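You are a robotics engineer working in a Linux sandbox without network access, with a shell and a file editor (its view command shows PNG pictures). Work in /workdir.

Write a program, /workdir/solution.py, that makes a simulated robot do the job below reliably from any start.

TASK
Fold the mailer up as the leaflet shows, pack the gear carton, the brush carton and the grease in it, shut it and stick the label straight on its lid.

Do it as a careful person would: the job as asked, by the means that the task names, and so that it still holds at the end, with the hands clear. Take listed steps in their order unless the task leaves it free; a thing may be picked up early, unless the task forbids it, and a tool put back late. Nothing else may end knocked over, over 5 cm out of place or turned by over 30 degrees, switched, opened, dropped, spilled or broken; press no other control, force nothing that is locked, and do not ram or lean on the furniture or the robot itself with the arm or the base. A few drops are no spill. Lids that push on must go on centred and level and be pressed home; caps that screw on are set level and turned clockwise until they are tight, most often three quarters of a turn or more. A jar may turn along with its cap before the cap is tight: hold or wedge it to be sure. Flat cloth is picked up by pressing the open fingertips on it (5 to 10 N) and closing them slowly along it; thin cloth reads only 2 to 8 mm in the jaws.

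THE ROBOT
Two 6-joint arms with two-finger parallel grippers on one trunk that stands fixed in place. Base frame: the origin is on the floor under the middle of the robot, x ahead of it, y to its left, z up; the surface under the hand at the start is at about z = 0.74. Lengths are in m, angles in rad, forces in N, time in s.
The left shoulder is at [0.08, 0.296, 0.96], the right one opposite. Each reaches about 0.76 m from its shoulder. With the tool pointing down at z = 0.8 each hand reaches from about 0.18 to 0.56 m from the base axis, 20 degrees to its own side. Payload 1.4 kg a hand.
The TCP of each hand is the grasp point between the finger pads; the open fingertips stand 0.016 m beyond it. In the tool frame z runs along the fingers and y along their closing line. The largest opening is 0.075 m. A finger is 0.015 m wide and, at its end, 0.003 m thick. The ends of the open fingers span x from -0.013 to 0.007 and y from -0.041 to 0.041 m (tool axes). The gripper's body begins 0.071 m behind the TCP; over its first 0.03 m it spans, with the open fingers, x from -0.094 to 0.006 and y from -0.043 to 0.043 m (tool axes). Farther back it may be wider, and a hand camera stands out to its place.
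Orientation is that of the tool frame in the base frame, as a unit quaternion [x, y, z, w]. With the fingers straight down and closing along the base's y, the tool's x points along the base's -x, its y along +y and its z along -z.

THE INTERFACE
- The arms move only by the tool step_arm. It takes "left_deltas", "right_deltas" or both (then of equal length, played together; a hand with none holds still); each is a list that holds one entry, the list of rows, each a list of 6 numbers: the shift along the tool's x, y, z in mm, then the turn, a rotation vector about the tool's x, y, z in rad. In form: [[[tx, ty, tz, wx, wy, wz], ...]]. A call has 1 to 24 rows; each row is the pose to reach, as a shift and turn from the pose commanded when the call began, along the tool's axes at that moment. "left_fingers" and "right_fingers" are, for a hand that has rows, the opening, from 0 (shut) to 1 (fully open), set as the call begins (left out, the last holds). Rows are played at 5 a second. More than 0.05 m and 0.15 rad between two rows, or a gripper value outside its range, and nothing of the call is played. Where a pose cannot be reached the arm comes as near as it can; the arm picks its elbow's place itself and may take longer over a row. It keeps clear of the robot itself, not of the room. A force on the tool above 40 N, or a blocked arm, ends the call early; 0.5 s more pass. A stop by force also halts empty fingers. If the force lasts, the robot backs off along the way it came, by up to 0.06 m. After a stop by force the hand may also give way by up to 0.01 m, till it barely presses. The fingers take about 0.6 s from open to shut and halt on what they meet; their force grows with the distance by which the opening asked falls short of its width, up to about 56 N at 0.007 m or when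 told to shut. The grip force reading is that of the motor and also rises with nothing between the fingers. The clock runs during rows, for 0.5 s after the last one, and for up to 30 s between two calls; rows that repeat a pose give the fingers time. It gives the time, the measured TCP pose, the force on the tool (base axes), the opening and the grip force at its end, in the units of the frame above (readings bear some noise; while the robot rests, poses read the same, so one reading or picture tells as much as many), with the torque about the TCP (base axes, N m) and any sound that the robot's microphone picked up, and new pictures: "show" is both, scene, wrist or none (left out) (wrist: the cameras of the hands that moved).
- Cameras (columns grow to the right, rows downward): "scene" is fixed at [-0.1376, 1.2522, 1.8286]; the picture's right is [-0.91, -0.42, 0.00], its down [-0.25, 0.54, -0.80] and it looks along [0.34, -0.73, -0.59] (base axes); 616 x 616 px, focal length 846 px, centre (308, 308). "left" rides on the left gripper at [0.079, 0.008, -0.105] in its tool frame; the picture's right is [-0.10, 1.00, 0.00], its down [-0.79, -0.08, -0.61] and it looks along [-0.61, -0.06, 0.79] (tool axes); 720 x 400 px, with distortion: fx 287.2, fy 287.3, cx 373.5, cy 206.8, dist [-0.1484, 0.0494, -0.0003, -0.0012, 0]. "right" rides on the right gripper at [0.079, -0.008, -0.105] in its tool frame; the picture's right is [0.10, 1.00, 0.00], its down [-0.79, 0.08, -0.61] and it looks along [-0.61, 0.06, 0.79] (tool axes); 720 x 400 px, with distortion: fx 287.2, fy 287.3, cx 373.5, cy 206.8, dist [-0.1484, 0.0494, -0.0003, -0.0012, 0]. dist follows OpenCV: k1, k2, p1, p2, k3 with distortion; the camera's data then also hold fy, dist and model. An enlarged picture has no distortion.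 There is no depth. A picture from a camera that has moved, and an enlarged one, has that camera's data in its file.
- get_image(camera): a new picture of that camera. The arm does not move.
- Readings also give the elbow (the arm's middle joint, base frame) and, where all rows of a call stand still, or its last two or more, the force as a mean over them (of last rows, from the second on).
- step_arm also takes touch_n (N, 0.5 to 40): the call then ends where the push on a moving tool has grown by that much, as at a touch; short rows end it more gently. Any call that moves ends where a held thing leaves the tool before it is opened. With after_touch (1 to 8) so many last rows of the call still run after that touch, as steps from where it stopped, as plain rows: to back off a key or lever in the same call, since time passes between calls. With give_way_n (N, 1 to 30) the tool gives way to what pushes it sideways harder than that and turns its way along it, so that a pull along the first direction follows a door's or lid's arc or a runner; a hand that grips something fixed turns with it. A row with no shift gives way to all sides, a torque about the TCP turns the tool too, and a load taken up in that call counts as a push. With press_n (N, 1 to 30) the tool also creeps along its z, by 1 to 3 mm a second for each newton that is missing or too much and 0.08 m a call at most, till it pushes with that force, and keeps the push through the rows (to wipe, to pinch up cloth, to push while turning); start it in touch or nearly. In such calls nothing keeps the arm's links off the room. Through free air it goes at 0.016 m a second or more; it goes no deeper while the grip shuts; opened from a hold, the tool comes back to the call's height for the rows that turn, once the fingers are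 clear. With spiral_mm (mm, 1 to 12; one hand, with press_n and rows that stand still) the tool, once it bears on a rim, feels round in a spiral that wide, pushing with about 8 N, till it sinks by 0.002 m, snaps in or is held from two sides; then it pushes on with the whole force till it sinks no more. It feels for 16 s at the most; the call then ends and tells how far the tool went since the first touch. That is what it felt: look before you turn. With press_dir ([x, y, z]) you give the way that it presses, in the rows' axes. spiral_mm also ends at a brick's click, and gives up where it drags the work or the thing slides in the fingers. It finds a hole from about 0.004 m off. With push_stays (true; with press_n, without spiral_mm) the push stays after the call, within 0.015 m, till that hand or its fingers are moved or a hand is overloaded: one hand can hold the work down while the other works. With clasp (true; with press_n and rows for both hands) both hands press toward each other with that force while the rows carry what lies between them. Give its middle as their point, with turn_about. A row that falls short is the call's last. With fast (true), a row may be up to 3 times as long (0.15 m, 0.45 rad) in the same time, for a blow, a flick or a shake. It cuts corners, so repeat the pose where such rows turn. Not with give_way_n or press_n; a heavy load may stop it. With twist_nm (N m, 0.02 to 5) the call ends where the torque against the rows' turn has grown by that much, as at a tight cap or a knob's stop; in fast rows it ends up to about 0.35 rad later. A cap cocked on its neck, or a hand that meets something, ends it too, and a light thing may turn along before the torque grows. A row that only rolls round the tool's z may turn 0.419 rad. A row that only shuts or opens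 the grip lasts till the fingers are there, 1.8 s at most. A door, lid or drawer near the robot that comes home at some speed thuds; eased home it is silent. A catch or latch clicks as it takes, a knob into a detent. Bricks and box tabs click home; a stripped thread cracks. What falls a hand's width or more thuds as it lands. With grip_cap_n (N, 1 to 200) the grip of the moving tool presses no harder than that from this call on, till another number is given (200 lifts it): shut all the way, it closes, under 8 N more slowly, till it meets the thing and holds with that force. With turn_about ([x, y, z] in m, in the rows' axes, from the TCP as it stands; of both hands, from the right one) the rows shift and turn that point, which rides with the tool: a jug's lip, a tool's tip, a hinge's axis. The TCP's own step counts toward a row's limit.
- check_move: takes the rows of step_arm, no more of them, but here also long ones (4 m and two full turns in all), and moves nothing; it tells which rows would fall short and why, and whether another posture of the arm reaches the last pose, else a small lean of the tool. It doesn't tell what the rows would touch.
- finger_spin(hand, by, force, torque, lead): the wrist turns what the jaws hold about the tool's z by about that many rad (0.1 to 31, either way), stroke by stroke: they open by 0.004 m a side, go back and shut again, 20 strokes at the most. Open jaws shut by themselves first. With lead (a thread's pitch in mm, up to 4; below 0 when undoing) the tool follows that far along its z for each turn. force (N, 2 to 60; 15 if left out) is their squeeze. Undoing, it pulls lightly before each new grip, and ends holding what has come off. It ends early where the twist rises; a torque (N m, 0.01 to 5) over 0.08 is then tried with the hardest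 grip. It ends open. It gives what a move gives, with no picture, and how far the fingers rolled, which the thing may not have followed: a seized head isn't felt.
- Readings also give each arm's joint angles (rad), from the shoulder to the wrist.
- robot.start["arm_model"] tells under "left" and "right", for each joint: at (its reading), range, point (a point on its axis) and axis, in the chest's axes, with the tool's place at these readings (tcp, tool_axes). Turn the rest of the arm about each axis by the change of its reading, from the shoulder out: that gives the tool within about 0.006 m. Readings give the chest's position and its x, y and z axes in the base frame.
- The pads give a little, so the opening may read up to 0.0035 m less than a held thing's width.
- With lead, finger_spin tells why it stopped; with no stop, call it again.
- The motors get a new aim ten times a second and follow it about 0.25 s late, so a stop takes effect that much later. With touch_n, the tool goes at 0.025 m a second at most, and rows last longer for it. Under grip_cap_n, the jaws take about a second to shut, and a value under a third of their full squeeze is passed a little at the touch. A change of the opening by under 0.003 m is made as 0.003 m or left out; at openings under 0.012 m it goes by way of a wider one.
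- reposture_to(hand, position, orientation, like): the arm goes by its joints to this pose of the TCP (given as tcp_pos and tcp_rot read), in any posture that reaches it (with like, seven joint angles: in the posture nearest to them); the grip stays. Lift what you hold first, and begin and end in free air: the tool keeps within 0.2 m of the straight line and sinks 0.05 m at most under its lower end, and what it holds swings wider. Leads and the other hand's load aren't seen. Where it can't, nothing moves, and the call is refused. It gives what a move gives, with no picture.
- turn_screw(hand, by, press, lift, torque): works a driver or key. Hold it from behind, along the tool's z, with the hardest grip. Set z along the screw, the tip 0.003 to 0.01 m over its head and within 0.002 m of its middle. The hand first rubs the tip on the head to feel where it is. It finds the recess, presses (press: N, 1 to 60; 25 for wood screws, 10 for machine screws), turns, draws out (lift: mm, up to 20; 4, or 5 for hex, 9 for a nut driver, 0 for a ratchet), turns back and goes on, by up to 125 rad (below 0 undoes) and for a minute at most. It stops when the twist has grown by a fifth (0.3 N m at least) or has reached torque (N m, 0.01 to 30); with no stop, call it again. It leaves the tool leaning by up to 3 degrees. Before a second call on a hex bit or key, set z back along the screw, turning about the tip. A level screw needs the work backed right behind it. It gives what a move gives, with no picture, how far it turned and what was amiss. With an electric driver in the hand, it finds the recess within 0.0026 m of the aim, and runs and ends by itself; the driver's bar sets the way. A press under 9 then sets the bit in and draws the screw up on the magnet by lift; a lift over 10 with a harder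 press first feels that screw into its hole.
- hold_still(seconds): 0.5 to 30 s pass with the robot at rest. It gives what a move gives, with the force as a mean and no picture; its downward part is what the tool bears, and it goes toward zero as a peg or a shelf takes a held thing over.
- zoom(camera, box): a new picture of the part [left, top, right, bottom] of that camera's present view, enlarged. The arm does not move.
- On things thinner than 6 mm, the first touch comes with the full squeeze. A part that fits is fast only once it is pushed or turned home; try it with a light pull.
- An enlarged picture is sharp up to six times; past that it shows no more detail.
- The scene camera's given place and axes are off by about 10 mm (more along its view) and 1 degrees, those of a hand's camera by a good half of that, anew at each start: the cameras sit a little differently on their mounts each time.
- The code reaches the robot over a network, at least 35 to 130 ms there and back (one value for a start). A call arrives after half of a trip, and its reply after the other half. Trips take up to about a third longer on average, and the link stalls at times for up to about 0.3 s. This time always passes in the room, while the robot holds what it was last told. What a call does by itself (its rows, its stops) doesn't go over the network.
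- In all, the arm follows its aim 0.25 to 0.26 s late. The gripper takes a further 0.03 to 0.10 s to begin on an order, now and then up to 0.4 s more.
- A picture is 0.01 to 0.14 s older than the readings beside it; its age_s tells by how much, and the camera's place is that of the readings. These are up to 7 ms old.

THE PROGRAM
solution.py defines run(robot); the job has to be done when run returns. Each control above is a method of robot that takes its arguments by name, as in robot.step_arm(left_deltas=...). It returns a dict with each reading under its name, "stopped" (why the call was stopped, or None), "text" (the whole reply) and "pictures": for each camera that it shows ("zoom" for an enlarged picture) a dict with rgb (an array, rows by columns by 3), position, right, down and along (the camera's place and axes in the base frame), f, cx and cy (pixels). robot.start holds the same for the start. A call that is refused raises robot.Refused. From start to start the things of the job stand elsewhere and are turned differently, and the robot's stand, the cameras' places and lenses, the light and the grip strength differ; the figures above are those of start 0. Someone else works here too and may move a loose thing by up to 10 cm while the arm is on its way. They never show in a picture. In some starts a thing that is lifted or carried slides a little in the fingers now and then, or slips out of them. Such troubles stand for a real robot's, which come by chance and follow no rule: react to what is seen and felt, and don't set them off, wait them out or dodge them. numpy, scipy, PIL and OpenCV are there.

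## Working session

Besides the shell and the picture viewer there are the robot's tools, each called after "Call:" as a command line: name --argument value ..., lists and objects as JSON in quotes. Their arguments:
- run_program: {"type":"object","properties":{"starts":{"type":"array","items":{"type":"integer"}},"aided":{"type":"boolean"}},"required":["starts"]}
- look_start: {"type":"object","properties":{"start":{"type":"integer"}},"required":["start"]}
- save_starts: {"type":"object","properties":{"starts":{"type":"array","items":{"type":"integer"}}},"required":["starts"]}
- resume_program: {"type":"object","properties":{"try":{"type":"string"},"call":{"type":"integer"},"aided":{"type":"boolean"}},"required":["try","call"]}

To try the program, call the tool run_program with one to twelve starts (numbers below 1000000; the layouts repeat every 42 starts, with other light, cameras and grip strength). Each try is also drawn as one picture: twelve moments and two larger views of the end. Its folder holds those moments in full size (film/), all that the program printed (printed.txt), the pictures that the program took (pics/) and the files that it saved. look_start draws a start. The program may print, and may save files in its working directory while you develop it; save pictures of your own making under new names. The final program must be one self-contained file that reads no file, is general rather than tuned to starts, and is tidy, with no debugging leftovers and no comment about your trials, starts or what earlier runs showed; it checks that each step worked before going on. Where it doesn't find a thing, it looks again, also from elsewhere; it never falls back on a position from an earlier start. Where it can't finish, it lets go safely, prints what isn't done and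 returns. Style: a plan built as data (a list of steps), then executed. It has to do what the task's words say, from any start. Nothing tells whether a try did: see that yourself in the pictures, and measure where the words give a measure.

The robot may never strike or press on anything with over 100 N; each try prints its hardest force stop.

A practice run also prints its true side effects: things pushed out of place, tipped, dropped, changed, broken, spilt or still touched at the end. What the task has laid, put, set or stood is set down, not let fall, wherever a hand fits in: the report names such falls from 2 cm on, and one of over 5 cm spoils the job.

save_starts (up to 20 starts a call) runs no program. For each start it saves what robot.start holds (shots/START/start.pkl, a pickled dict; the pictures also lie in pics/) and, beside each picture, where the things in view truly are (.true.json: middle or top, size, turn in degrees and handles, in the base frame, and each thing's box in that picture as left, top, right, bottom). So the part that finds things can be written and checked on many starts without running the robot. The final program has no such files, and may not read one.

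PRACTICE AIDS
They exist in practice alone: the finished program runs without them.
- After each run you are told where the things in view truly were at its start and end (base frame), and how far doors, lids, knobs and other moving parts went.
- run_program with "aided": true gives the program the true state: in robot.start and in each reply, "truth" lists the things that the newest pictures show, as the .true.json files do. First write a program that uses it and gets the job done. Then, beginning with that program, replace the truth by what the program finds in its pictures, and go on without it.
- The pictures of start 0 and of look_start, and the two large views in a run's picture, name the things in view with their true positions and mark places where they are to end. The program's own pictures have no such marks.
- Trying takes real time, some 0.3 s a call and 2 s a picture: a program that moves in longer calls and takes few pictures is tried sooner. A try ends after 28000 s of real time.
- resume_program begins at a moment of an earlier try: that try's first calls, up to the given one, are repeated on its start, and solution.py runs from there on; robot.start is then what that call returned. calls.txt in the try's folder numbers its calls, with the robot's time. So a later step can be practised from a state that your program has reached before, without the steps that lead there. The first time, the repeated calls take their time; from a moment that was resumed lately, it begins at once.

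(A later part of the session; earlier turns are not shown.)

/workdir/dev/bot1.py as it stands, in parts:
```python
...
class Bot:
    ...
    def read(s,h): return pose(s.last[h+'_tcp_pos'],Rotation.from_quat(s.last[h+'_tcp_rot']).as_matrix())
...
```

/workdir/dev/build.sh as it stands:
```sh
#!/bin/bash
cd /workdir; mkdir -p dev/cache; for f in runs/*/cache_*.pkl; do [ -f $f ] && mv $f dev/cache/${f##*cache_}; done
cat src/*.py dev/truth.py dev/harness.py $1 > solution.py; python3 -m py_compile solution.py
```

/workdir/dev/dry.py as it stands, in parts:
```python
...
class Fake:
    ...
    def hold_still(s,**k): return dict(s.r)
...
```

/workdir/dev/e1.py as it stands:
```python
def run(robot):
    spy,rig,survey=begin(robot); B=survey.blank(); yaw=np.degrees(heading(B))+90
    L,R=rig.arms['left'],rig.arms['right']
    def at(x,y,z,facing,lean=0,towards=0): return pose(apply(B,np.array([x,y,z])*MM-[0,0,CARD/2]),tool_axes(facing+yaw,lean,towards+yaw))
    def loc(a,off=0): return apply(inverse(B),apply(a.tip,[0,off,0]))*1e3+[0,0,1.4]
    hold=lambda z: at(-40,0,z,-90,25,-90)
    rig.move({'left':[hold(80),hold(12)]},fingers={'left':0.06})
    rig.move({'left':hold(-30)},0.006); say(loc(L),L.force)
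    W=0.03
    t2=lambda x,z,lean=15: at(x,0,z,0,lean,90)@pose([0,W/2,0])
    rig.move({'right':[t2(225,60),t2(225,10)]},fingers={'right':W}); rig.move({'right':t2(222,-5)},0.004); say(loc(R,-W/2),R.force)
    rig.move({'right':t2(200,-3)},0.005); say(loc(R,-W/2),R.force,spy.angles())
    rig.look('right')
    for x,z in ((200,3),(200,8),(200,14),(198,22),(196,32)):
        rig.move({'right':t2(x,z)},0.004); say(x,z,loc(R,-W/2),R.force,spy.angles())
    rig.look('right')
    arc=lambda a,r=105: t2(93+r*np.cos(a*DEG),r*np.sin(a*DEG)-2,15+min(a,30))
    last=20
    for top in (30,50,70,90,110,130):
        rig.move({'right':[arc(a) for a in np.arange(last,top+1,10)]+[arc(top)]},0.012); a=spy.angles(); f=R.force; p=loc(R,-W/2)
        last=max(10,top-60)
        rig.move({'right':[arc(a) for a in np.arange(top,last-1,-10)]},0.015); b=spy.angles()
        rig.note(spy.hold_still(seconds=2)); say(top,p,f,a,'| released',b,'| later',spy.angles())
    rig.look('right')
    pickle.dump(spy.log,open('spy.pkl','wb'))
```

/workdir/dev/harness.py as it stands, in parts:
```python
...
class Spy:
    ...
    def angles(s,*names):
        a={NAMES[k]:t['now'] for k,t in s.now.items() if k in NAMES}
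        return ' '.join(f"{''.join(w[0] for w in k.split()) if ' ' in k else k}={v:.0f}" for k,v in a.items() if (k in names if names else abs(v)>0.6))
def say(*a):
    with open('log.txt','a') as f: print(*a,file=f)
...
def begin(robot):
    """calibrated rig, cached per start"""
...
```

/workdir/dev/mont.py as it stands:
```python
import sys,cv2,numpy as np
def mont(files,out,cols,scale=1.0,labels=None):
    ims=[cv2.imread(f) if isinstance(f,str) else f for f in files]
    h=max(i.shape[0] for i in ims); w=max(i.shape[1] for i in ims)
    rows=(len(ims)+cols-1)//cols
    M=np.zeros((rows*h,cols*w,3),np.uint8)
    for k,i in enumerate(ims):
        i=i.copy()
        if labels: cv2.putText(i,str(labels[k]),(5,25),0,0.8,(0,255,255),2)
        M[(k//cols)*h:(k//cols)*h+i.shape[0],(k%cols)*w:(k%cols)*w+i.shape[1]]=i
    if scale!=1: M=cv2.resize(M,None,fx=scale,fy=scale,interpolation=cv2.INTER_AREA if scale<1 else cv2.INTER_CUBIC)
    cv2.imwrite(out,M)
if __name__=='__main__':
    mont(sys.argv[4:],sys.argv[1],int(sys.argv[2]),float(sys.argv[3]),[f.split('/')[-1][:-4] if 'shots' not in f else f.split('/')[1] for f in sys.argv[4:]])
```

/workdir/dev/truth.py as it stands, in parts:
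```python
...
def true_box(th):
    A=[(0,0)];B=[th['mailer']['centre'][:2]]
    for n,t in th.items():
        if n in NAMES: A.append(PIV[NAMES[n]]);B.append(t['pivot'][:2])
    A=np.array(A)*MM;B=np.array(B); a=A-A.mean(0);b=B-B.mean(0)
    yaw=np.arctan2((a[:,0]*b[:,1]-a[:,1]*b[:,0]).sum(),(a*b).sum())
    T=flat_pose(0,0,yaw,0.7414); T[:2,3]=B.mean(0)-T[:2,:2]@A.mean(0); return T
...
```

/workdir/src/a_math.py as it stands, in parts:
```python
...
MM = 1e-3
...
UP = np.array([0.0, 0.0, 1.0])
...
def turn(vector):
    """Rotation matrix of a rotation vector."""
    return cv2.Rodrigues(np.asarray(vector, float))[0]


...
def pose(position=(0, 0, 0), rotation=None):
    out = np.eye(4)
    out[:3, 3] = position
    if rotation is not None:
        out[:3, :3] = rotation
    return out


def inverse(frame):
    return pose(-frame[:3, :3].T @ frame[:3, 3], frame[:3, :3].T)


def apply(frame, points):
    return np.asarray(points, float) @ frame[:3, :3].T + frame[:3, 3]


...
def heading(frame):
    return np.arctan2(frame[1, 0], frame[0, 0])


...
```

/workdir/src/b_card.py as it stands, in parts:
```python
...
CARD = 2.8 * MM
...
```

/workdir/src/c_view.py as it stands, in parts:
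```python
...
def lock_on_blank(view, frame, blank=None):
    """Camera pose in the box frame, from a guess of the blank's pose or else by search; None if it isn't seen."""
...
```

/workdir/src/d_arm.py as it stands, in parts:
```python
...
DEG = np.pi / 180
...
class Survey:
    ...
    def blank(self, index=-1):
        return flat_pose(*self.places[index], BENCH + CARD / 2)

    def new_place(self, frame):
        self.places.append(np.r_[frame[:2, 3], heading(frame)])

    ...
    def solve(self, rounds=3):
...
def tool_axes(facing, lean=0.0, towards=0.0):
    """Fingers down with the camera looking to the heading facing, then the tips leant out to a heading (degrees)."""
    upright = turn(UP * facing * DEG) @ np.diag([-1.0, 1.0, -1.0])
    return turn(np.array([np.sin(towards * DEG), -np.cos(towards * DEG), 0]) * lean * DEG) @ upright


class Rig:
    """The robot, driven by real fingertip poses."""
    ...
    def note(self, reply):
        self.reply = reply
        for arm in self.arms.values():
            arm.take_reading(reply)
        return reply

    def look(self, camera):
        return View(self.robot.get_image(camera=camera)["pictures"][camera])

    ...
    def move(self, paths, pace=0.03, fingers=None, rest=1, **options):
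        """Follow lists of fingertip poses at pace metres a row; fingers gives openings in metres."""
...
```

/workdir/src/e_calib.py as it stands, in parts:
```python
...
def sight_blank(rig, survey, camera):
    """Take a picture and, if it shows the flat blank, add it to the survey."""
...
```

```bash
cd /workdir && cat > dev/last.sh <<'EOF'
#!/bin/bash
# show log of newest run (or given number) and montage its pictures
cd /workdir; d=$(ls -d runs/${1:-*}* | tail -1); echo $d; cat $d/log.txt | tail -${2:-80}; tail -5 $d/printed.txt
f=$(ls $d/pics/*.png | grep -v 000_ | tail -${3:-6}); [ -n "$f" ] && python3 dev/mont.py v/m1.png 2 ${4:-0.8} $f
EOF
chmod +x dev/last.sh; dev/last.sh
```

```text
runs/013_start41
[-40.13   1.59   3.32] [-5.6  4.5 18.5]
[222.62   1.99  -0.67] [-3.8 -2.4  5.6]
[210.02   0.28  -0.28] [-2.3 -3.   2. ] 
200 3 [210.12   0.74   0.04] [ 1.8 -2.5 -4.8] 
200 8 [210.13   0.32   3.8 ] [ 0.3 -2.7 -1.5] ro=2
200 14 [209.8    0.45   9.33] [-0.2 -2.2 -1.8] ri=1 rt=2 ro=3
198 22 [208.8    0.09  16.59] [ 0.3 -4.2 -1.9] ri=3 rt=3 ro=5
196 32 [199.34   0.23  28.23] [-0.4 -0.2 -0.3] 
30 [182.9    0.02  49.54] [ 1.8 -0.2 -0.5]  | released  | later 
50 [160.94  -1.29  75.4 ] [ 0.7  0.1 -1.8]  | released  | later 
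70 [129.09  -1.42  93.83] [ 0.6 -0.5  0. ]  | released  | later 
90 [ 94.16  -0.45 104.48] [-1.6 -1.1  0.8]  | released  | later 
110 [58.34 -0.76 96.94] [-1.9 -1.   0.2]  | released  | later 
130 [25.61 -1.59 79.34] [-1.8 -1.3  0.8]  | released  | later 
```

```bash
cd /workdir && python3 - <<'EOF'
s=open('dev/e1.py').read()
s=s.replace("t2(200,-3)","t2(190,-3)").replace("((200,3),(200,8),(200,14),(198,22),(196,32))","((190,3),(190,8),(189,14),(187,20),(184,26),(180,32),(175,38),(170,42))")
s=s.replace("r=105","r=85")
open('dev/e1.py','w').write(s)
EOF
dev/build.sh dev/e1.py && python3 dev/dry.py 41
```

```text
dry ok: calls 26 pics 3 t 57
```

Call:
run_program --starts '[41]' --aided true

```text
start 41: the program ran to its end; ended at 77 s after 35 calls; force stops 0; side effects: sp box is still touched; picture: runs/014_start41/film.png
truly, at the start (base frame, m): mailer middle [0.397, 0.023, 0.741], turned -95.0 degrees; gear carton middle [0.446, 0.314, 0.75], turned -104.0 degrees; mailer inside top [0.401, 0.022, 0.743], turned -95.0 degrees; brush carton middle [0.348, 0.311, 0.749], turned 49.0 degrees; grease middle [0.66, 0.24, 0.75], turned -56.0 degrees; label middle [0.436, -0.42, 0.815], turned -50.0 degrees; mailer left front ear middle [0.323, 0.144, 0.741], turned to -0.0 degrees (shut 90.0, open 0.0); mailer left inner wall middle [0.412, 0.209, 0.741], turned to 0.0 degrees (shut 90.0, open 0.0); mailer left wall top middle [0.41, 0.177, 0.741], turned to 0.0 degrees (shut 90.0, open 0.0); mailer left outer wall middle [0.407, 0.145, 0.741], turned to -0.0 degrees (shut 90.0, open 0.0); label feeder middle [0.469, -0.393, 0.777], turned -50.0 degrees; mailer left back ear middle [0.49, 0.13, 0.741], turned to 0.0 degrees (shut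 90.0, open 0.0); mailer front wall middle [0.312, 0.03, 0.741], turned to 0.0 degrees (shut 90.0, open 0.0); mailer back wall middle [0.483, 0.016, 0.741], turned to -0.0 degrees (shut 90.0, open 0.0); mailer left lid wing middle [0.575, 0.112, 0.741], turned to 0.0 degrees (shut 90.0, open 0.0); mailer right inner wall middle [0.382, -0.163, 0.741], turned to 0.0 degrees (shut 90.0, open 0.0)
truly, at the end (base frame, m): mailer middle [0.398, 0.022, 0.741], turned -95.0 degrees; gear carton middle [0.446, 0.314, 0.75], turned -104.0 degrees; mailer inside top [0.402, 0.022, 0.743], turned -95.0 degrees; brush carton middle [0.348, 0.311, 0.749], turned 49.0 degrees; grease middle [0.66, 0.24, 0.75], turned -56.0 degrees; label middle [0.436, -0.42, 0.815], turned -50.0 degrees; mailer left outer wall middle [0.408, 0.144, 0.742], turned to 0.0 degrees (shut 90.0, open 0.0); mailer right inner wall middle [0.384, -0.153, 0.77], turned to 45.9 degrees (shut 90.0, open 0.0); mailer right outer wall middle [0.388, -0.1, 0.744], turned to 5.8 degrees (shut 90.0, open 0.0); mailer right wall top middle [0.385, -0.132, 0.748], turned to -0.6 degrees (shut 90.0, open 0.0); mailer back wall middle [0.483, 0.015, 0.741], turned to 0.0 degrees (shut 90.0, open 0.0); mailer front wall middle [0.313, 0.029, 0.742], turned to 0.0 degrees (shut 90.0, open 0.0); mailer left back ear middle [0.491, 0.13, 0.742], turned to 0.0 degrees (shut 90.0, open 0.0); mailer left wall top middle [0.41, 0.176, 0.742], turned to -0.0 degrees (shut 90.0, open 0.0); mailer left front ear middle [0.323, 0.143, 0.742], turned to 0.0 degrees (shut 90.0, open 0.0); mailer right front ear middle [0.305, -0.086, 0.742], turned to -0.0 degrees (shut 90.0, open 0.0)
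truly, parts that move: mailer left front ear turns from 90 (shut) to 0 (open) degrees: -0 at the start, -0 to -0 on the way, 0 at the end; mailer left inner wall turns from 90 (shut) to 0 (open) degrees: 0 at the start, 0 to 0 on the way, -0 at the end; mailer left wall top turns from 90 (shut) to 0 (open) degrees: 0 at the start, 0 to 0 on the way, -0 at the end; mailer left outer wall turns from 90 (shut) to 0 (open) degrees: -0 at the start, -0 to -0 on the way, 0 at the end; mailer left back ear turns from 90 (shut) to 0 (open) degrees: 0 at the start, 0 to 0 on the way, 0 at the end; mailer front wall turns from 90 (shut) to 0 (open) degrees: 0 at the start, 0 to 0 on the way, 0 at the end; mailer back wall turns from 90 (shut) to 0 (open) degrees: -0 at the start, -0 to -0 on the way, 0 at the end; mailer left lid wing turns from 90 (shut) to 0 (open) degrees: 0 at the start, 0 to 0 on the way, 0 at the end
```

```bash
cd /workdir && dev/last.sh
```

```text
runs/014_start41
[-39.83   1.42   3.1 ] [-6.2  6.4 20.6]
[222.74   2.58  -0.49] [-1.  -0.8  3. ]
[209.26   0.28  -0.58] [-2.3 -5.3  2.7] 
190 3 [209.2    0.27  -0.37] [-0.5 -4.3  0.5] 
190 8 [209.38   0.33   2.31] [ 0.8 -4.2 -1.5] ro=1
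189 14 [209.18   0.44   8.14] [ 1.  -4.2 -1.6] ri=1 rt=1 ro=3
187 20 [208.26   0.41  13.79] [ 0.3 -4.7 -0.9] ri=3 rt=4 ro=4
184 26 [207.29   0.2   19.29] [ 0.5 -6.  -0.9] ri=5 rt=5 ro=4
180 32 [204.95   0.35  26.2 ] [-4.8 -7.4  0.4] ri=8 rt=8 ro=5
175 38 [202.26   0.27  32.2 ] [ 0.5 -5.6  0.1] ri=11 rt=11 ro=5
170 42 [199.43   0.36  36.98] [ 0.6 -5.8  1. ] ri=14 rt=15 ro=4
30 [201.83   0.52  26.88] [-2.5 -9.5  3.3] ri=14 rt=13 | released ri=3 rt=3 | later ri=3 rt=3
50 [153.31   0.26  62.36] [-0.4 -1.3  1.9] ri=74 rt=14 ro=3 | released ri=47 rt=2 | later ri=47 rt=2
70 [126.33  -0.94  74.2 ] [ 0.5 -2.4 -0.3] ri=86 rt=10 ro=20 | released ri=44 rt=1 ro=5 | later ri=44 rt=1 ro=5
90 [95.43 -1.35 82.32] [0. 0. 0.] ro=6 ri=46 | released ri=46 ro=6 | later ri=46 ro=6
110 [64.41 -1.63 79.26] [-1.2 -0.7  0.5] ro=6 ri=46 | released ri=46 ro=6 | later ri=46 ro=6
130 [39.34 -0.41 64.18] [-0.5 -0.6  0.4] ro=6 | released ri=46 ro=6 | later ri=46 ro=6
```

```bash
cd /workdir && cat > dev/e1.py <<'EOF'

def run(robot):
    spy,rig,survey=begin(robot); B=survey.blank(); yaw=np.degrees(heading(B))+90
    L,R=rig.arms['left'],rig.arms['right']
    def at(x,y,z,facing,lean=0,towards=0): return pose(apply(B,np.array([x,y,z])*MM-[0,0,CARD/2]),tool_axes(facing+yaw,lean,towards+yaw))
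    def loc(a,off=0): return apply(inverse(B),apply(a.tip,[0,off,0]))*1e3+[0,0,1.4]
    hold=lambda z: at(-70,25,z,0,25,-90)
    rig.move({'left':[hold(80),hold(12)]},fingers={'left':0.0})
    rig.move({'left':hold(-30)},0.006); say(loc(L),L.force)
    W=0.04
    tip=lambda y,z,lean=20: at(50,y,z,90,lean,0)@pose([0,W/2,0])
    rig.move({'right':[tip(-125,80),tip(-125,-4)]},fingers={'right':W}); say('arrive',loc(R,-W/2))
    arc=lambda a,r,lean=20: tip(-56.5-r*np.cos(a*DEG),r*np.sin(a*DEG)-3,lean)
    rig.move({'right':arc(0,38)},0.005); say(loc(R,-W/2),R.force,spy.angles())
    for a in (10,20,30,45):
        rig.move({'right':tip(-56.5-38*np.cos(a*DEG),55*np.sin(a*DEG)-3)},0.004); say(a,loc(R,-W/2),R.force,spy.angles())
    rig.look('right')
    rig.move({'right':[arc(20,45),arc(10,60)]},0.01,fingers={'right':W}); say(spy.angles())
    rig.move({'right':[arc(10,70)]},0.01,fingers={'right':0}); W=0
    last=10
    for top in (60,80,100,120,140,160,180,215):
        A=lambda a: arc(a,42,20 if a<100 else 10)
        rig.move({'right':[A(a) for a in np.arange(last,top+1,10)]+[A(top)]},0.012); a=spy.angles(); f=R.force; p=loc(R)
        if top in (100,215): rig.note(spy.hold_still(seconds=5)); a+=' held '+spy.angles()
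        last=max(10,top*0.4-20)
        rig.move({'right':[A(a) for a in np.arange(top,last-1,-10)]},0.015); b=spy.angles()
        rig.note(spy.hold_still(seconds=2)); say(top,p,f,a,'| released',b,'| later',spy.angles())
    for k in range(3): rig.note(spy.hold_still(seconds=10)); say(spy.angles())
    rig.look('right')
    pickle.dump(spy.log,open('spy.pkl','wb'))
EOF
sed -i 's/{v:.0f}" for k,v in a.items/{v:.1f}" for k,v in a.items/' dev/harness.py
dev/build.sh dev/e1.py && python3 dev/dry.py 41
```

```text
dry ok: calls 27 pics 2 t 72
```

Call:
run_program --starts '[41]' --aided true

```text
start 41: the program ran to its end; ended at 141 s after 42 calls; force stops 0; side effects: sp box is still touched; picture: runs/015_start41/film.png
truly, at the start (base frame, m): mailer middle [0.397, 0.023, 0.741], turned -95.0 degrees; gear carton middle [0.446, 0.314, 0.75], turned -104.0 degrees; mailer inside top [0.401, 0.022, 0.743], turned -95.0 degrees; brush carton middle [0.348, 0.311, 0.749], turned 49.0 degrees; grease middle [0.66, 0.24, 0.75], turned -56.0 degrees; label middle [0.436, -0.42, 0.815], turned -50.0 degrees; mailer left front ear middle [0.323, 0.144, 0.741], turned to -0.0 degrees (shut 90.0, open 0.0); mailer left inner wall middle [0.412, 0.209, 0.741], turned to 0.0 degrees (shut 90.0, open 0.0); mailer left wall top middle [0.41, 0.177, 0.741], turned to 0.0 degrees (shut 90.0, open 0.0); mailer left outer wall middle [0.407, 0.145, 0.741], turned to -0.0 degrees (shut 90.0, open 0.0); label feeder middle [0.469, -0.393, 0.777], turned -50.0 degrees; mailer left back ear middle [0.49, 0.13, 0.741], turned to 0.0 degrees (shut 90.0, open 0.0); mailer front wall middle [0.312, 0.03, 0.741], turned to 0.0 degrees (shut 90.0, open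 0.0); mailer back wall middle [0.483, 0.016, 0.741], turned to -0.0 degrees (shut 90.0, open 0.0); mailer left lid wing middle [0.575, 0.112, 0.741], turned to 0.0 degrees (shut 90.0, open 0.0); mailer right inner wall middle [0.382, -0.163, 0.741], turned to 0.0 degrees (shut 90.0, open 0.0)
truly, at the end (base frame, m): mailer middle [0.404, 0.017, 0.741], turned -91.0 degrees; gear carton middle [0.446, 0.314, 0.75], turned -104.0 degrees; mailer inside top [0.408, 0.017, 0.743], turned -91.0 degrees; brush carton middle [0.348, 0.311, 0.749], turned 49.0 degrees; grease middle [0.66, 0.24, 0.75], turned -56.0 degrees; label middle [0.436, -0.42, 0.815], turned -50.0 degrees; mailer left outer wall middle [0.406, 0.14, 0.742], turned to 0.0 degrees (shut 90.0, open 0.0); mailer front wall middle [0.318, 0.019, 0.742], turned to 0.9 degrees (shut 90.0, open 0.0); mailer left back ear middle [0.49, 0.13, 0.742], turned to 0.0 degrees (shut 90.0, open 0.0); mailer left wall top middle [0.406, 0.172, 0.742], turned to -0.0 degrees (shut 90.0, open 0.0); mailer right front ear middle [0.317, -0.096, 0.742], turned to -0.0 degrees (shut 90.0, open 0.0); mailer back wall middle [0.489, 0.015, 0.741], turned to 0.0 degrees (shut 90.0, open 0.0); mailer left inner wall middle [0.407, 0.204, 0.742], turned to -0.0 degrees (shut 90.0, open 0.0); mailer left front ear middle [0.322, 0.133, 0.742], turned to 0.0 degrees (shut 90.0, open 0.0); mailer right outer wall middle [0.401, -0.105, 0.742], turned to 0.0 degrees (shut 90.0, open 0.0); mailer left lid wing middle [0.576, 0.117, 0.742], turned to 0.0 degrees (shut 90.0, open 0.0)
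truly, parts that move: mailer left front ear turns from 90 (shut) to 0 (open) degrees: -0 at the start, -0 to -0 on the way, 0 at the end; mailer left inner wall turns from 90 (shut) to 0 (open) degrees: 0 at the start, 0 to 0 on the way, -0 at the end; mailer left wall top turns from 90 (shut) to 0 (open) degrees: 0 at the start, 0 to 0 on the way, -0 at the end; mailer left outer wall turns from 90 (shut) to 0 (open) degrees: -0 at the start, -0 to -0 on the way, 0 at the end; mailer left back ear turns from 90 (shut) to 0 (open) degrees: 0 at the start, 0 to 0 on the way, 0 at the end; mailer front wall turns from 90 (shut) to 0 (open) degrees: 0 at the start, 0 to 1.1 on the way, 0.9 at the end; mailer back wall turns from 90 (shut) to 0 (open) degrees: -0 at the start, -0 to -0 on the way, 0 at the end; mailer left lid wing turns from 90 (shut) to 0 (open) degrees: 0 at the start, 0 to 0 on the way, 0 at the end
```

```bash
cd /workdir && dev/last.sh
```

```text
runs/015_start41
[-70.08  26.51   1.17] [-4.1  4.1 12. ]
arrive [  49.48 -125.76   -3.57]
[  50.96 -113.32   -4.11] [-6.9  1.4  0.9] 
10 [  57.79 -107.52   -2.7 ] [-1.8 -0.4 -1.5] front=0.9
20 [ 55.35 -99.28  10.4 ] [-1.8 -1.1 -1.3] front=1.1
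30 [ 49.4  -92.18  20.98] [ 1.   2.7 -2.3] front=1.1
45 [ 49.75 -86.3   31.57] [-0.1 -0.1 -0.9] front=1.1
front=1.1
60 [ 51.9  -78.63  30.49] [-1.1 -0.3 -0.7] front=1.1 | released front=1.1 | later front=1.1
80 [ 50.67 -64.1   38.25] [-0.8  0.7  0.4] front=1.1 | released front=1.1 | later front=1.0
100 [ 49.51 -49.31  39.31] [-4.9 -5.4  0.8] front=1.0 held front=1.0 | released front=1.0 | later front=1.0
120 [ 50.41 -35.5   34.49] [-1.6 -1.   0.3] front=1.0 | released front=1.0 | later front=1.0
140 [ 50.09 -25.39  25.48] [-1.9 -1.5  0.3] front=1.0 | released front=1.0 | later front=1.0
160 [ 51.03 -18.1   12.65] [-0.9 -1.3  1. ] front=1.0 | released front=1.0 | later front=1.0
180 [ 51.04 -14.71   1.79] [-2.2 -1.9  2.3] front=1.0 | released front=1.0 | later front=1.0
215 [ 50.02 -15.8    0.64] [-1.1 -0.2 12.1] front=1.0 held front=1.0 | released front=1.0 | later front=1.0
front=1.0
front=0.9
front=0.9
```

```bash
cd /workdir && cat >> dev/harness.py <<'EOF'
def axes(facing,pitch=0,roll=0):
    """pitch: tips towards facing; roll: tips towards the left of facing"""
    return turn(UP*facing*DEG)@np.diag([-1.,1,-1])@turn([-roll*DEG,0,0])@turn([0,-pitch*DEG,0])
class Lab:
    def __init__(s,robot):
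        s.spy,s.rig,s.survey=begin(robot); s.B=s.survey.blank(); s.L,s.R=s.rig.arms['left'],s.rig.arms['right']
    def at(s,x,y,z,facing,pitch=0,roll=0,off=0):
        return s.B@pose(np.array([x,y,z])*MM-[0,0,CARD/2],axes(facing+90,pitch,roll))@pose([0,-off*MM,0])
    def loc(s,a,off=0): return apply(inverse(s.B),apply(a.tip,[0,off*MM,0]))*1e3+[0,0,1.4]
    def rep(s,tag,a,off=0): say(tag,s.loc(a,off).round(1),'F',(s.B[:3,:3].T@a.force).round(1),s.spy.angles(),'| box',s.drift())
    def drift(s):
        if 'mailer' not in s.spy.now: return None
        T=inverse(s.B)@true_box(s.spy.now); return np.r_[T[:2,3]*1e3,heading(T)/DEG].round(1)
    def relook(s,cam):
        s.survey.new_place(s.B); ok=sight_blank(s.rig,s.survey,cam); s.survey.solve(); s.B=s.survey.blank(); say('relook',ok,s.drift())
EOF
cat > dev/e1.py <<'EOF'

def run(robot):
    X=Lab(robot); spy,rig,L,R,at=X.spy,X.rig,X.L,X.R,X.at
    hold=lambda z,dy=0: at(-25,35+dy,z,-90,35)
    rig.move({'left':[hold(80),hold(12)]},fingers={'left':0.06})
    rig.move({'left':hold(-15)},0.006); X.rep('press',L)
    rig.move({'left':hold(-15,35)},0.006); X.rep('drag',L)
    rig.move({'left':[hold(10,30),hold(110,0)]},0.015); X.B=X.B@pose([0,0.025,0]); X.relook('left')
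    rig.move({'left':[hold(12)]}); rig.move({'left':hold(-32)},0.006); X.rep('hold',L)
    W=30
    tip=lambda y,z,roll=-15: at(25,y,z,90,25,roll,W/2)
    rig.move({'right':[tip(-125,80),tip(-125,10)]},fingers={'right':W*MM}); rig.move({'right':tip(-122,-5)},0.005); X.rep('arrive',R,W/2)
    arc=lambda a,r,roll=-15: tip(-56.5-r*np.cos(a*DEG),r*np.sin(a*DEG)-3,roll)
    rig.move({'right':arc(0,32)},0.005); X.rep('push',R,W/2)
    for a in (10,20,30,45):
        rig.move({'right':tip(-56.5-35*np.cos(a*DEG),55*np.sin(a*DEG))},0.004); X.rep(a,R,W/2)
    rig.look('right')
    rig.move({'right':[arc(35,50),arc(15,70)]},0.01,fingers={'right':W*MM}); X.rep('off',R,W/2)
    rig.move({'right':[arc(8,70)]},0.01,fingers={'right':0}); W=0
    last=8
    for top in (60,80,100,120,140,160,180,215):
        A=lambda a: arc(a,44,-15 if a<100 else -5)
        rig.move({'right':[A(a) for a in np.arange(last,top+1,10)]+[A(top)]},0.012); X.rep(top,R)
        if top in (100,215): rig.note(spy.hold_still(seconds=5))
        last=max(10,top*0.4-20)
        rig.move({'right':[A(a) for a in np.arange(top,last-1,-10)]},0.015); b=spy.angles()
        rig.note(spy.hold_still(seconds=2)); say('   released',b,'| later',spy.angles())
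    for k in range(3): rig.note(spy.hold_still(seconds=10)); say(spy.angles())
    rig.look('right')
EOF
dev/build.sh dev/e1.py && python3 dev/dry.py 41 && cat /tmp/dry/log.txt | head -12
```

```text
dry ok: calls 32 pics 3 t 82
press [-25.  35. -15.] F [ 0.2 -0.7  0.5]  | box [ 1.3 -5.4 -0.1]
drag [-25.  70. -15.] F [ 0.2 -0.7  0.5]  | box [ 1.3 -5.4 -0.1]
relook False [  1.3 -30.4  -0.1]
hold [-25.  35. -32.] F [ 0.2 -0.7  0.5]  | box [  1.3 -30.4  -0.1]
arrive [  25. -122.   -5.] F [0.6 0.  0.6]  | box [  1.3 -30.4  -0.1]
push [ 25.  -88.5  -3. ] F [0.6 0.  0.6]  | box [  1.3 -30.4  -0.1]
10 [ 25.  -91.    9.5] F [0.6 0.  0.6]  | box [  1.3 -30.4  -0.1]
20 [ 25.  -89.4  18.8] F [0.6 0.  0.6]  | box [  1.3 -30.4  -0.1]
30 [ 25.  -86.8  27.5] F [0.6 0.  0.6]  | box [  1.3 -30.4  -0.1]
45 [ 25.  -81.3  38.9] F [0.6 0.  0.6]  | box [  1.3 -30.4  -0.1]
off [  25.  -124.1   15.1] F [0.6 0.  0.6]  | box [  1.3 -30.4  -0.1]
60 [ 25.  -78.5  35.1] F [0.6 0.  0.6]  | box [  1.3 -30.4  -0.1]
```

Call:
run_program --starts '[41]' --aided true

```text
start 41: the program ran to its end; ended at 151 s after 48 calls; force stops 0; side effects: sp box is still touched; sp box back is still touched; picture: runs/016_start41/film.png
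truly, at the start (base frame, m): mailer middle [0.397, 0.023, 0.741], turned -95.0 degrees; gear carton middle [0.446, 0.314, 0.75], turned -104.0 degrees; mailer inside top [0.401, 0.022, 0.743], turned -95.0 degrees; brush carton middle [0.348, 0.311, 0.749], turned 49.0 degrees; grease middle [0.66, 0.24, 0.75], turned -56.0 degrees; label middle [0.436, -0.42, 0.815], turned -50.0 degrees; mailer left front ear middle [0.323, 0.144, 0.741], turned to -0.0 degrees (shut 90.0, open 0.0); mailer left inner wall middle [0.412, 0.209, 0.741], turned to 0.0 degrees (shut 90.0, open 0.0); mailer left wall top middle [0.41, 0.177, 0.741], turned to 0.0 degrees (shut 90.0, open 0.0); mailer left outer wall middle [0.407, 0.145, 0.741], turned to -0.0 degrees (shut 90.0, open 0.0); label feeder middle [0.469, -0.393, 0.777], turned -50.0 degrees; mailer left back ear middle [0.49, 0.13, 0.741], turned to 0.0 degrees (shut 90.0, open 0.0); mailer front wall middle [0.312, 0.03, 0.741], turned to 0.0 degrees (shut 90.0, open 0.0); mailer back wall middle [0.483, 0.016, 0.741], turned to -0.0 degrees (shut 90.0, open 0.0); mailer left lid wing middle [0.575, 0.112, 0.741], turned to 0.0 degrees (shut 90.0, open 0.0); mailer right inner wall middle [0.382, -0.163, 0.741], turned to 0.0 degrees (shut 90.0, open 0.0)
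truly, at the end (base frame, m): mailer middle [0.403, 0.018, 0.741], turned -94.0 degrees; gear carton middle [0.446, 0.314, 0.75], turned -104.0 degrees; mailer inside top [0.407, 0.018, 0.743], turned -94.0 degrees; brush carton middle [0.348, 0.311, 0.749], turned 49.0 degrees; grease middle [0.66, 0.24, 0.75], turned -56.0 degrees; label middle [0.436, -0.42, 0.815], turned -50.0 degrees; mailer front wall middle [0.318, 0.024, 0.741], turned to 0.0 degrees (shut 90.0, open 0.0); mailer back wall middle [0.489, 0.012, 0.741], turned to 0.0 degrees (shut 90.0, open 0.0); mailer left back ear middle [0.495, 0.127, 0.742], turned to 0.1 degrees (shut 90.0, open 0.0); mailer left outer wall middle [0.412, 0.14, 0.742], turned to 0.1 degrees (shut 90.0, open 0.0); mailer right front ear middle [0.312, -0.091, 0.742], turned to 0.0 degrees (shut 90.0, open 0.0); mailer left wall top middle [0.414, 0.173, 0.742], turned to -0.0 degrees (shut 90.0, open 0.0); mailer right outer wall middle [0.395, -0.104, 0.742], turned to 0.0 degrees (shut 90.0, open 0.0); mailer lid middle [0.572, 0.007, 0.741], turned to -0.0 degrees (shut 90.0, open 0.0); mailer left front ear middle [0.327, 0.139, 0.742], turned to 0.0 degrees (shut 90.0, open 0.0); mailer left lid wing middle [0.58, 0.11, 0.742], turned to 0.1 degrees (shut 90.0, open 0.0)
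truly, parts that move: mailer left front ear turns from 90 (shut) to 0 (open) degrees: -0 at the start, -0 to -0 on the way, 0 at the end; mailer left inner wall turns from 90 (shut) to 0 (open) degrees: 0 at the start, 0 to 0 on the way, -0 at the end; mailer left wall top turns from 90 (shut) to 0 (open) degrees: 0 at the start, 0 to 0 on the way, -0 at the end; mailer left outer wall turns from 90 (shut) to 0 (open) degrees: -0 at the start, -0 to 0.2 on the way, 0.1 at the end; mailer left back ear turns from 90 (shut) to 0 (open) degrees: 0 at the start, 0 to 0.1 on the way, 0.1 at the end; mailer front wall turns from 90 (shut) to 0 (open) degrees: 0 at the start, 0 to 1.8 on the way, 0 at the end; mailer back wall turns from 90 (shut) to 0 (open) degrees: -0 at the start, -0 to 0.4 on the way, 0 at the end; mailer left lid wing turns from 90 (shut) to 0 (open) degrees: 0 at the start, 0 to 0.1 on the way, 0.1 at the end
```

```bash
cd /workdir && dev/last.sh
```

```text
runs/016_start41
press [-25.9  36.1   5.3] F [-3.3 -6.7  9.5]  | box [ 1.3 -5.3 -0. ]
drag [-22.8  49.7   8. ] F [-3.6 -7.6 12.4]  | box [ 1.3 -4.9 -0. ]
relook True [-0.1 -4.1  0.1]
hold [-24.1  36.7   4.5] F [-5.7 -9.3 16.7]  | box [-0.2 -4.   0.1]
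arrive [  23.4 -121.4   -3.3] F [-0.7 -0.3  1.6]  | box [-0.1 -4.   0.1]
push [  24.4 -109.3   -2. ] F [ 1.5 -6.9  6. ]  | box [-0.1 -4.   0.1]
10 [  25.1 -109.     2.1] F [-3.2 -1.9 -4.6] front=1.8 | box [ 0.4 -3.6  0.2]
20 [ 31.1 -99.5   9.7] F [ 0.2 -0.6 -2.3] front=0.8 | box [ 1.8 -1.5  1. ]
30 [ 24.5 -90.4  24. ] F [-0.2 -0.8 -0.7] front=0.8 | box [ 1.9 -1.5  1. ]
45 [ 25.2 -83.5  36.1] F [-0.7  0.5 -0.7] front=0.8 | box [ 1.9 -1.5  1. ]
off [  24.4 -123.2   16.9] F [-0.2  0.4  1.3] front=0.8 | box [ 1.9 -1.4  1. ]
60 [ 26.2 -78.7  33.2] F [-0.  -0.7 -1.1]  | box [ 2.  -1.4  1. ]
   released  | later 
80 [ 24.9 -64.6  39.5] F [ 0.8 -1.1  0.1]  | box [ 2.  -1.3  1. ]
   released  | later 
100 [ 24.7 -49.4  41.4] F [ 1.1 -1.7  0.8]  | box [ 2.1 -1.1  1. ]
   released  | later 
120 [ 24.2 -35.4  36.7] F [ 0.7 -0.5 -0.2]  | box [ 2.7 -0.6  0.9]
   released  | later 
140 [ 24.6 -28.7  28.6] F [ 2.1 -4.8  2. ]  | box [ 2.8 -0.5  1. ]
   released  | later 
160 [ 22.5 -27.1  28.1] F [  8.4 -10.    8.8]  | box [ 2.9 -0.4  1. ]
   released  | later 
180 [ 20.6 -27.   26.8] F [ 12.7 -14.   17.4]  | box [2.9 0.  0.9]
   released  | later 
215 [ 14.8 -27.7  21.4] F [ 17.  -14.   28.5]  | box [3.  0.3 0.8]
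   released  | later 
```

```bash
cd /workdir && cat > dev/e1.py <<'EOF'

def run(robot):
    X=Lab(robot); spy,rig,L,R,at=X.spy,X.rig,X.L,X.R,X.at
    def seen():
        v=rig.look('left'); f=lock_on_blank(v,L.tip@L.camera,X.B@pose([*(X.drift()[:2]*MM-[0.0013,-0.0053]),0]))
        if f: say('     tip on the blank by camera',((f[0]@inverse(L.camera))[:3,3]*1e3+[0,0,1.4]).round(1))
    y=0
    for facing,pitch,W,depth,dy in ((0,0,60,-15,40),(0,0,0,-15,-40),(-90,-10,60,-15,40),(-90,35,60,-15,-40),(0,20,60,-30,60)):
        hold=lambda z,d=0: at(-25,y+d,z,facing,pitch)
        say('---',facing,pitch,W,depth)
        rig.move({'left':[hold(60),hold(12)]},fingers={'left':W*MM})
        rig.move({'left':hold(depth)},0.006); X.rep('press',L); seen()
        for d in (dy/2,dy): rig.move({'left':hold(depth,d)},0.006); X.rep(f'drag {d}',L)
        seen()
        rig.move({'left':[hold(10,dy*0.8),hold(60,dy*0.8)]},0.015); X.rep('up',L)
EOF
dev/build.sh dev/e1.py && python3 dev/dry.py 41
```

```text
dry ok: calls 26 pics 10 t 52
```

Call:
run_program --starts '[41]' --aided true

```text
start 41: the program ran to its end; ended at 57 s after 36 calls; force stops 0; side effects: none; picture: runs/017_start41/film.png
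truly, at the start (base frame, m): mailer middle [0.397, 0.023, 0.741], turned -95.0 degrees; gear carton middle [0.446, 0.314, 0.75], turned -104.0 degrees; mailer inside top [0.401, 0.022, 0.743], turned -95.0 degrees; brush carton middle [0.348, 0.311, 0.749], turned 49.0 degrees; grease middle [0.66, 0.24, 0.75], turned -56.0 degrees; label middle [0.436, -0.42, 0.815], turned -50.0 degrees; mailer left front ear middle [0.323, 0.144, 0.741], turned to -0.0 degrees (shut 90.0, open 0.0); mailer left inner wall middle [0.412, 0.209, 0.741], turned to 0.0 degrees (shut 90.0, open 0.0); mailer left wall top middle [0.41, 0.177, 0.741], turned to 0.0 degrees (shut 90.0, open 0.0); mailer left outer wall middle [0.407, 0.145, 0.741], turned to -0.0 degrees (shut 90.0, open 0.0); label feeder middle [0.469, -0.393, 0.777], turned -50.0 degrees; mailer left back ear middle [0.49, 0.13, 0.741], turned to 0.0 degrees (shut 90.0, open 0.0); mailer front wall middle [0.312, 0.03, 0.741], turned to 0.0 degrees (shut 90.0, open 0.0); mailer back wall middle [0.483, 0.016, 0.741], turned to -0.0 degrees (shut 90.0, open 0.0); mailer left lid wing middle [0.575, 0.112, 0.741], turned to 0.0 degrees (shut 90.0, open 0.0); mailer right inner wall middle [0.382, -0.163, 0.741], turned to 0.0 degrees (shut 90.0, open 0.0)
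truly, at the end (base frame, m): mailer middle [0.401, 0.022, 0.742], turned -95.0 degrees; gear carton middle [0.446, 0.314, 0.75], turned -104.0 degrees; mailer inside top [0.405, 0.022, 0.743], turned -95.0 degrees; brush carton middle [0.348, 0.311, 0.749], turned 49.0 degrees; grease middle [0.66, 0.24, 0.75], turned -56.0 degrees; label middle [0.436, -0.42, 0.815], turned -50.0 degrees; mailer back wall middle [0.486, 0.015, 0.742], turned to 0.0 degrees (shut 90.0, open 0.0); mailer left back ear middle [0.494, 0.13, 0.742], turned to 0.0 degrees (shut 90.0, open 0.0); mailer left outer wall middle [0.411, 0.144, 0.742], turned to 0.0 degrees (shut 90.0, open 0.0); mailer front wall middle [0.316, 0.029, 0.742], turned to 0.0 degrees (shut 90.0, open 0.0); mailer left wall top middle [0.413, 0.177, 0.742], turned to -0.0 degrees (shut 90.0, open 0.0); mailer lid middle [0.57, 0.009, 0.742], turned to 0.0 degrees (shut 90.0, open 0.0); mailer right back ear middle [0.476, -0.099, 0.742], turned to 0.0 degrees (shut 90.0, open 0.0); mailer left front ear middle [0.326, 0.143, 0.742], turned to 0.0 degrees (shut 90.0, open 0.0); mailer right outer wall middle [0.391, -0.1, 0.742], turned to 0.0 degrees (shut 90.0, open 0.0); mailer left lid wing middle [0.579, 0.112, 0.742], turned to 0.0 degrees (shut 90.0, open 0.0)
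truly, parts that move: mailer left front ear turns from 90 (shut) to 0 (open) degrees: -0 at the start, -0 to -0 on the way, 0 at the end; mailer left inner wall turns from 90 (shut) to 0 (open) degrees: 0 at the start, 0 to 0 on the way, -0 at the end; mailer left wall top turns from 90 (shut) to 0 (open) degrees: 0 at the start, 0 to 0 on the way, -0 at the end; mailer left outer wall turns from 90 (shut) to 0 (open) degrees: -0 at the start, -0 to -0 on the way, 0 at the end; mailer left back ear turns from 90 (shut) to 0 (open) degrees: 0 at the start, 0 to 0 on the way, 0 at the end; mailer front wall turns from 90 (shut) to 0 (open) degrees: 0 at the start, 0 to 0 on the way, 0 at the end; mailer back wall turns from 90 (shut) to 0 (open) degrees: -0 at the start, -0.1 to -0 on the way, 0 at the end; mailer left lid wing turns from 90 (shut) to 0 (open) degrees: 0 at the start, 0 to 0 on the way, 0 at the end
```

```bash
cd /workdir && dev/last.sh
```

```text
runs/017_start41
--- 0 0 60 -15
press [-25.2   1.4   0.9] F [-2.  -3.1  5.7]  | box [ 1.3 -5.2  0. ]
     tip on the blank by camera [-26.    0.8   1.4]
drag 20.0 [-26.8   3.9   0.8] F [-1.7 -4.2  5.2]  | box [ 1.3 -5.2  0. ]
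drag 40 [-25.8  13.5   0.7] F [-1.8 -5.2  5.5]  | box [ 1.5 -4.7 -0.1]
     tip on the blank by camera [-25.    9.8   1.9]
up [-24.4  30.2  57.7] F [ 4.4  6.8 -1.6]  | box [ 1.6 -4.3  0.1]
--- 0 0 0 -15
press [-25.    1.4   0.3] F [-4.3 -5.7  8.1]  | box [ 1.5 -4.3  0. ]
     tip on the blank by camera [-25.5  -0.5   1.2]
drag -20.0 [-24.4  -0.9   1.3] F [-0.8  3.9  6.7]  | box [ 1.5 -4.3  0. ]
drag -40 [-24.   -4.7   1.7] F [-0.8  4.7  6.2]  | box [ 1.5 -4.3  0. ]
     tip on the blank by camera [-24.8  -2.    1.9]
up [-28.5 -32.9  56.5] F [-0.7  0.  -0.8]  | box [ 1.5 -4.3  0. ]
--- -90 -10 60 -15
press [-23.9   1.1   1.3] F [-2.2 -1.8  5.6]  | box [ 1.5 -4.3  0. ]
drag 20.0 [-25.4   5.    3.1] F [4.7 1.  5.1]  | box [ 1.5 -4.3  0. ]
drag 40 [-25.4  24.2   3.2] F [-2.8 -7.4  5.7]  | box [ 1.4 -2.8  0. ]
up [-24.6  28.2  55.9] F [ 0.8  0.9 -0.9]  | box [ 1.4 -2.8 -0.1]
--- -90 35 60 -15
press [-23.4   0.9   5.1] F [-3.6 -5.  11.2]  | box [ 1.4 -2.9 -0. ]
     tip on the blank by camera [-24.9  -0.7   5.8]
drag -20.0 [-23.7  -0.3   6.4] F [-4.8  2.  10.1]  | box [ 1.4 -2.9 -0. ]
drag -40 [-23.9  -1.5   8.8] F [-4.2  3.7  8.9]  | box [ 1.4 -2.9 -0. ]
     tip on the blank by camera [-25.3  -1.7   9.6]
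up [-27.2 -32.   55.6] F [ 1.5 -0.5 -1.2]  | box [ 1.3 -4.3  0. ]
--- 0 20 60 -30
press [-25.    0.2   2.1] F [-3.7 -8.2 19.1]  | box [ 1.5 -4.3  0. ]
     tip on the blank by camera [-25.2  -1.2   3.2]
drag 30.0 [-25.5   2.8   1.4] F [-3.2 -9.2 20.4]  | box [ 1.5 -4.3  0. ]
drag 60 [-24.9   4.7   0.5] F [ -2.7 -11.3  20.3]  | box [ 1.5 -4.2  0.1]
     tip on the blank by camera [-24.6   0.4   1.8]
up [-24.3  45.1  55.4] F [ 0.1  0.1 -0.6]  | box [ 1.3 -1.5  0.1]
```

```bash
cd /workdir && cat >> dev/harness.py <<'EOF'
JL=[]
_note=Rig.note
def _n(self,reply):
    r=_note(self,reply)
    for h,a in self.arms.items(): JL.append((h,a.q_command.copy(),a.q.copy(),np.array(reply[h+'_force']),np.array(reply[h+'_torque'])))
    return r
Rig.note=_n
EOF
cat > dev/e1.py <<'EOF'

def run(robot):
    X=Lab(robot); spy,rig,L,R,at=X.spy,X.rig,X.L,X.R,X.at
    hold=lambda z,dy=0: at(-35,65+dy,z,-90,30)
    rig.move({'left':[hold(80),hold(12)]},fingers={'left':0.06})
    rig.move({'left':hold(-22)},0.006); X.rep('hold',L)
    W=20
    tip=lambda x,z,roll=20: at(x,80,z,0,15,roll,-W/2)
    rig.move({'right':[tip(152,80),tip(152,10)]},fingers={'right':W*MM}); rig.move({'right':tip(150,-5)},0.005); X.rep('arrive',R,-W/2)
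    arc=lambda a,r,roll=20: tip(90+r*np.cos(a*DEG),r*np.sin(a*DEG)-2,roll)
    rig.move({'right':arc(0,28)},0.005); X.rep('push',R,-W/2)
    for a in (10,20,30,45):
        rig.move({'right':tip(90+28*np.cos(a*DEG),48*np.sin(a*DEG))},0.004); X.rep(a,R,-W/2)
    rig.look('right')
    rig.move({'right':[arc(35,50),arc(15,65)]},0.01); X.rep('off',R,-W/2)
    rig.move({'right':[arc(6,65)]},0.01,fingers={'right':0}); W=0
    last=6
    for top in (60,80,100,120,140,160,180,215):
        A=lambda a: arc(a,38,20 if a<100 else 5)
        rig.move({'right':[A(a) for a in np.arange(last,top+1,10)]+[A(top)]},0.012); X.rep(top,R)
        if top in (100,215): rig.note(spy.hold_still(seconds=5))
        last=max(10,top*0.4-20)
        rig.move({'right':[A(a) for a in np.arange(top,last-1,-10)]},0.015); b=spy.angles()
        rig.note(spy.hold_still(seconds=2)); say('   released',b,'| later',spy.angles())
    for k in range(3): rig.note(spy.hold_still(seconds=10)); say(spy.angles())
    rig.look('right')
    pickle.dump(JL,open('jl.pkl','wb'))
EOF
dev/build.sh dev/e1.py && python3 dev/dry.py 41
```

```text
dry ok: calls 28 pics 2 t 75
```

Call:
run_program --starts '[41]' --aided true

```text
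start 41: the program ran to its end; ended at 144 s after 43 calls; force stops 0; side effects: sp box is still touched; sp box back is still touched; picture: runs/018_start41/film.png
truly, at the start (base frame, m): mailer middle [0.397, 0.023, 0.741], turned -95.0 degrees; gear carton middle [0.446, 0.314, 0.75], turned -104.0 degrees; mailer inside top [0.401, 0.022, 0.743], turned -95.0 degrees; brush carton middle [0.348, 0.311, 0.749], turned 49.0 degrees; grease middle [0.66, 0.24, 0.75], turned -56.0 degrees; label middle [0.436, -0.42, 0.815], turned -50.0 degrees; mailer left front ear middle [0.323, 0.144, 0.741], turned to -0.0 degrees (shut 90.0, open 0.0); mailer left inner wall middle [0.412, 0.209, 0.741], turned to 0.0 degrees (shut 90.0, open 0.0); mailer left wall top middle [0.41, 0.177, 0.741], turned to 0.0 degrees (shut 90.0, open 0.0); mailer left outer wall middle [0.407, 0.145, 0.741], turned to -0.0 degrees (shut 90.0, open 0.0); label feeder middle [0.469, -0.393, 0.777], turned -50.0 degrees; mailer left back ear middle [0.49, 0.13, 0.741], turned to 0.0 degrees (shut 90.0, open 0.0); mailer front wall middle [0.312, 0.03, 0.741], turned to 0.0 degrees (shut 90.0, open 0.0); mailer back wall middle [0.483, 0.016, 0.741], turned to -0.0 degrees (shut 90.0, open 0.0); mailer left lid wing middle [0.575, 0.112, 0.741], turned to 0.0 degrees (shut 90.0, open 0.0); mailer right inner wall middle [0.382, -0.163, 0.741], turned to 0.0 degrees (shut 90.0, open 0.0)
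truly, at the end (base frame, m): mailer middle [0.398, 0.022, 0.741], turned -95.0 degrees; gear carton middle [0.446, 0.314, 0.75], turned -104.0 degrees; mailer inside top [0.402, 0.022, 0.743], turned -95.0 degrees; brush carton middle [0.348, 0.311, 0.749], turned 49.0 degrees; grease middle [0.66, 0.24, 0.75], turned -56.0 degrees; label middle [0.436, -0.42, 0.815], turned -50.0 degrees; mailer right back ear middle [0.472, -0.099, 0.744], turned to 5.6 degrees (shut 90.0, open 0.0); mailer back wall middle [0.483, 0.015, 0.741], turned to -0.0 degrees (shut 90.0, open 0.0); mailer left back ear middle [0.491, 0.13, 0.742], turned to 0.1 degrees (shut 90.0, open 0.0); mailer right outer wall middle [0.388, -0.1, 0.742], turned to 0.0 degrees (shut 90.0, open 0.0); mailer right wall top middle [0.385, -0.132, 0.742], turned to -0.0 degrees (shut 90.0, open 0.0); mailer left outer wall middle [0.408, 0.144, 0.742], turned to 0.0 degrees (shut 90.0, open 0.0); mailer right lid wing middle [0.559, -0.095, 0.742], turned to 0.1 degrees (shut 90.0, open 0.0); mailer lid middle [0.567, 0.008, 0.741], turned to 0.0 degrees (shut 90.0, open 0.0); mailer left lid wing middle [0.576, 0.111, 0.742], turned to 0.1 degrees (shut 90.0, open 0.0); mailer right inner wall middle [0.383, -0.164, 0.742], turned to -0.0 degrees (shut 90.0, open 0.0)
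truly, parts that move: mailer left front ear turns from 90 (shut) to 0 (open) degrees: -0 at the start, -0 to -0 on the way, 0 at the end; mailer left inner wall turns from 90 (shut) to 0 (open) degrees: 0 at the start, 0 to 0 on the way, -0 at the end; mailer left wall top turns from 90 (shut) to 0 (open) degrees: 0 at the start, 0 to 0 on the way, -0 at the end; mailer left outer wall turns from 90 (shut) to 0 (open) degrees: -0 at the start, -0 to -0 on the way, 0 at the end; mailer left back ear turns from 90 (shut) to 0 (open) degrees: 0 at the start, 0 to 0.1 on the way, 0.1 at the end; mailer front wall turns from 90 (shut) to 0 (open) degrees: 0 at the start, 0 to 0 on the way, -0 at the end; mailer back wall turns from 90 (shut) to 0 (open) degrees: -0 at the start, -0 to -0 on the way, -0 at the end; mailer left lid wing turns from 90 (shut) to 0 (open) degrees: 0 at the start, 0 to 0.1 on the way, 0.1 at the end
```

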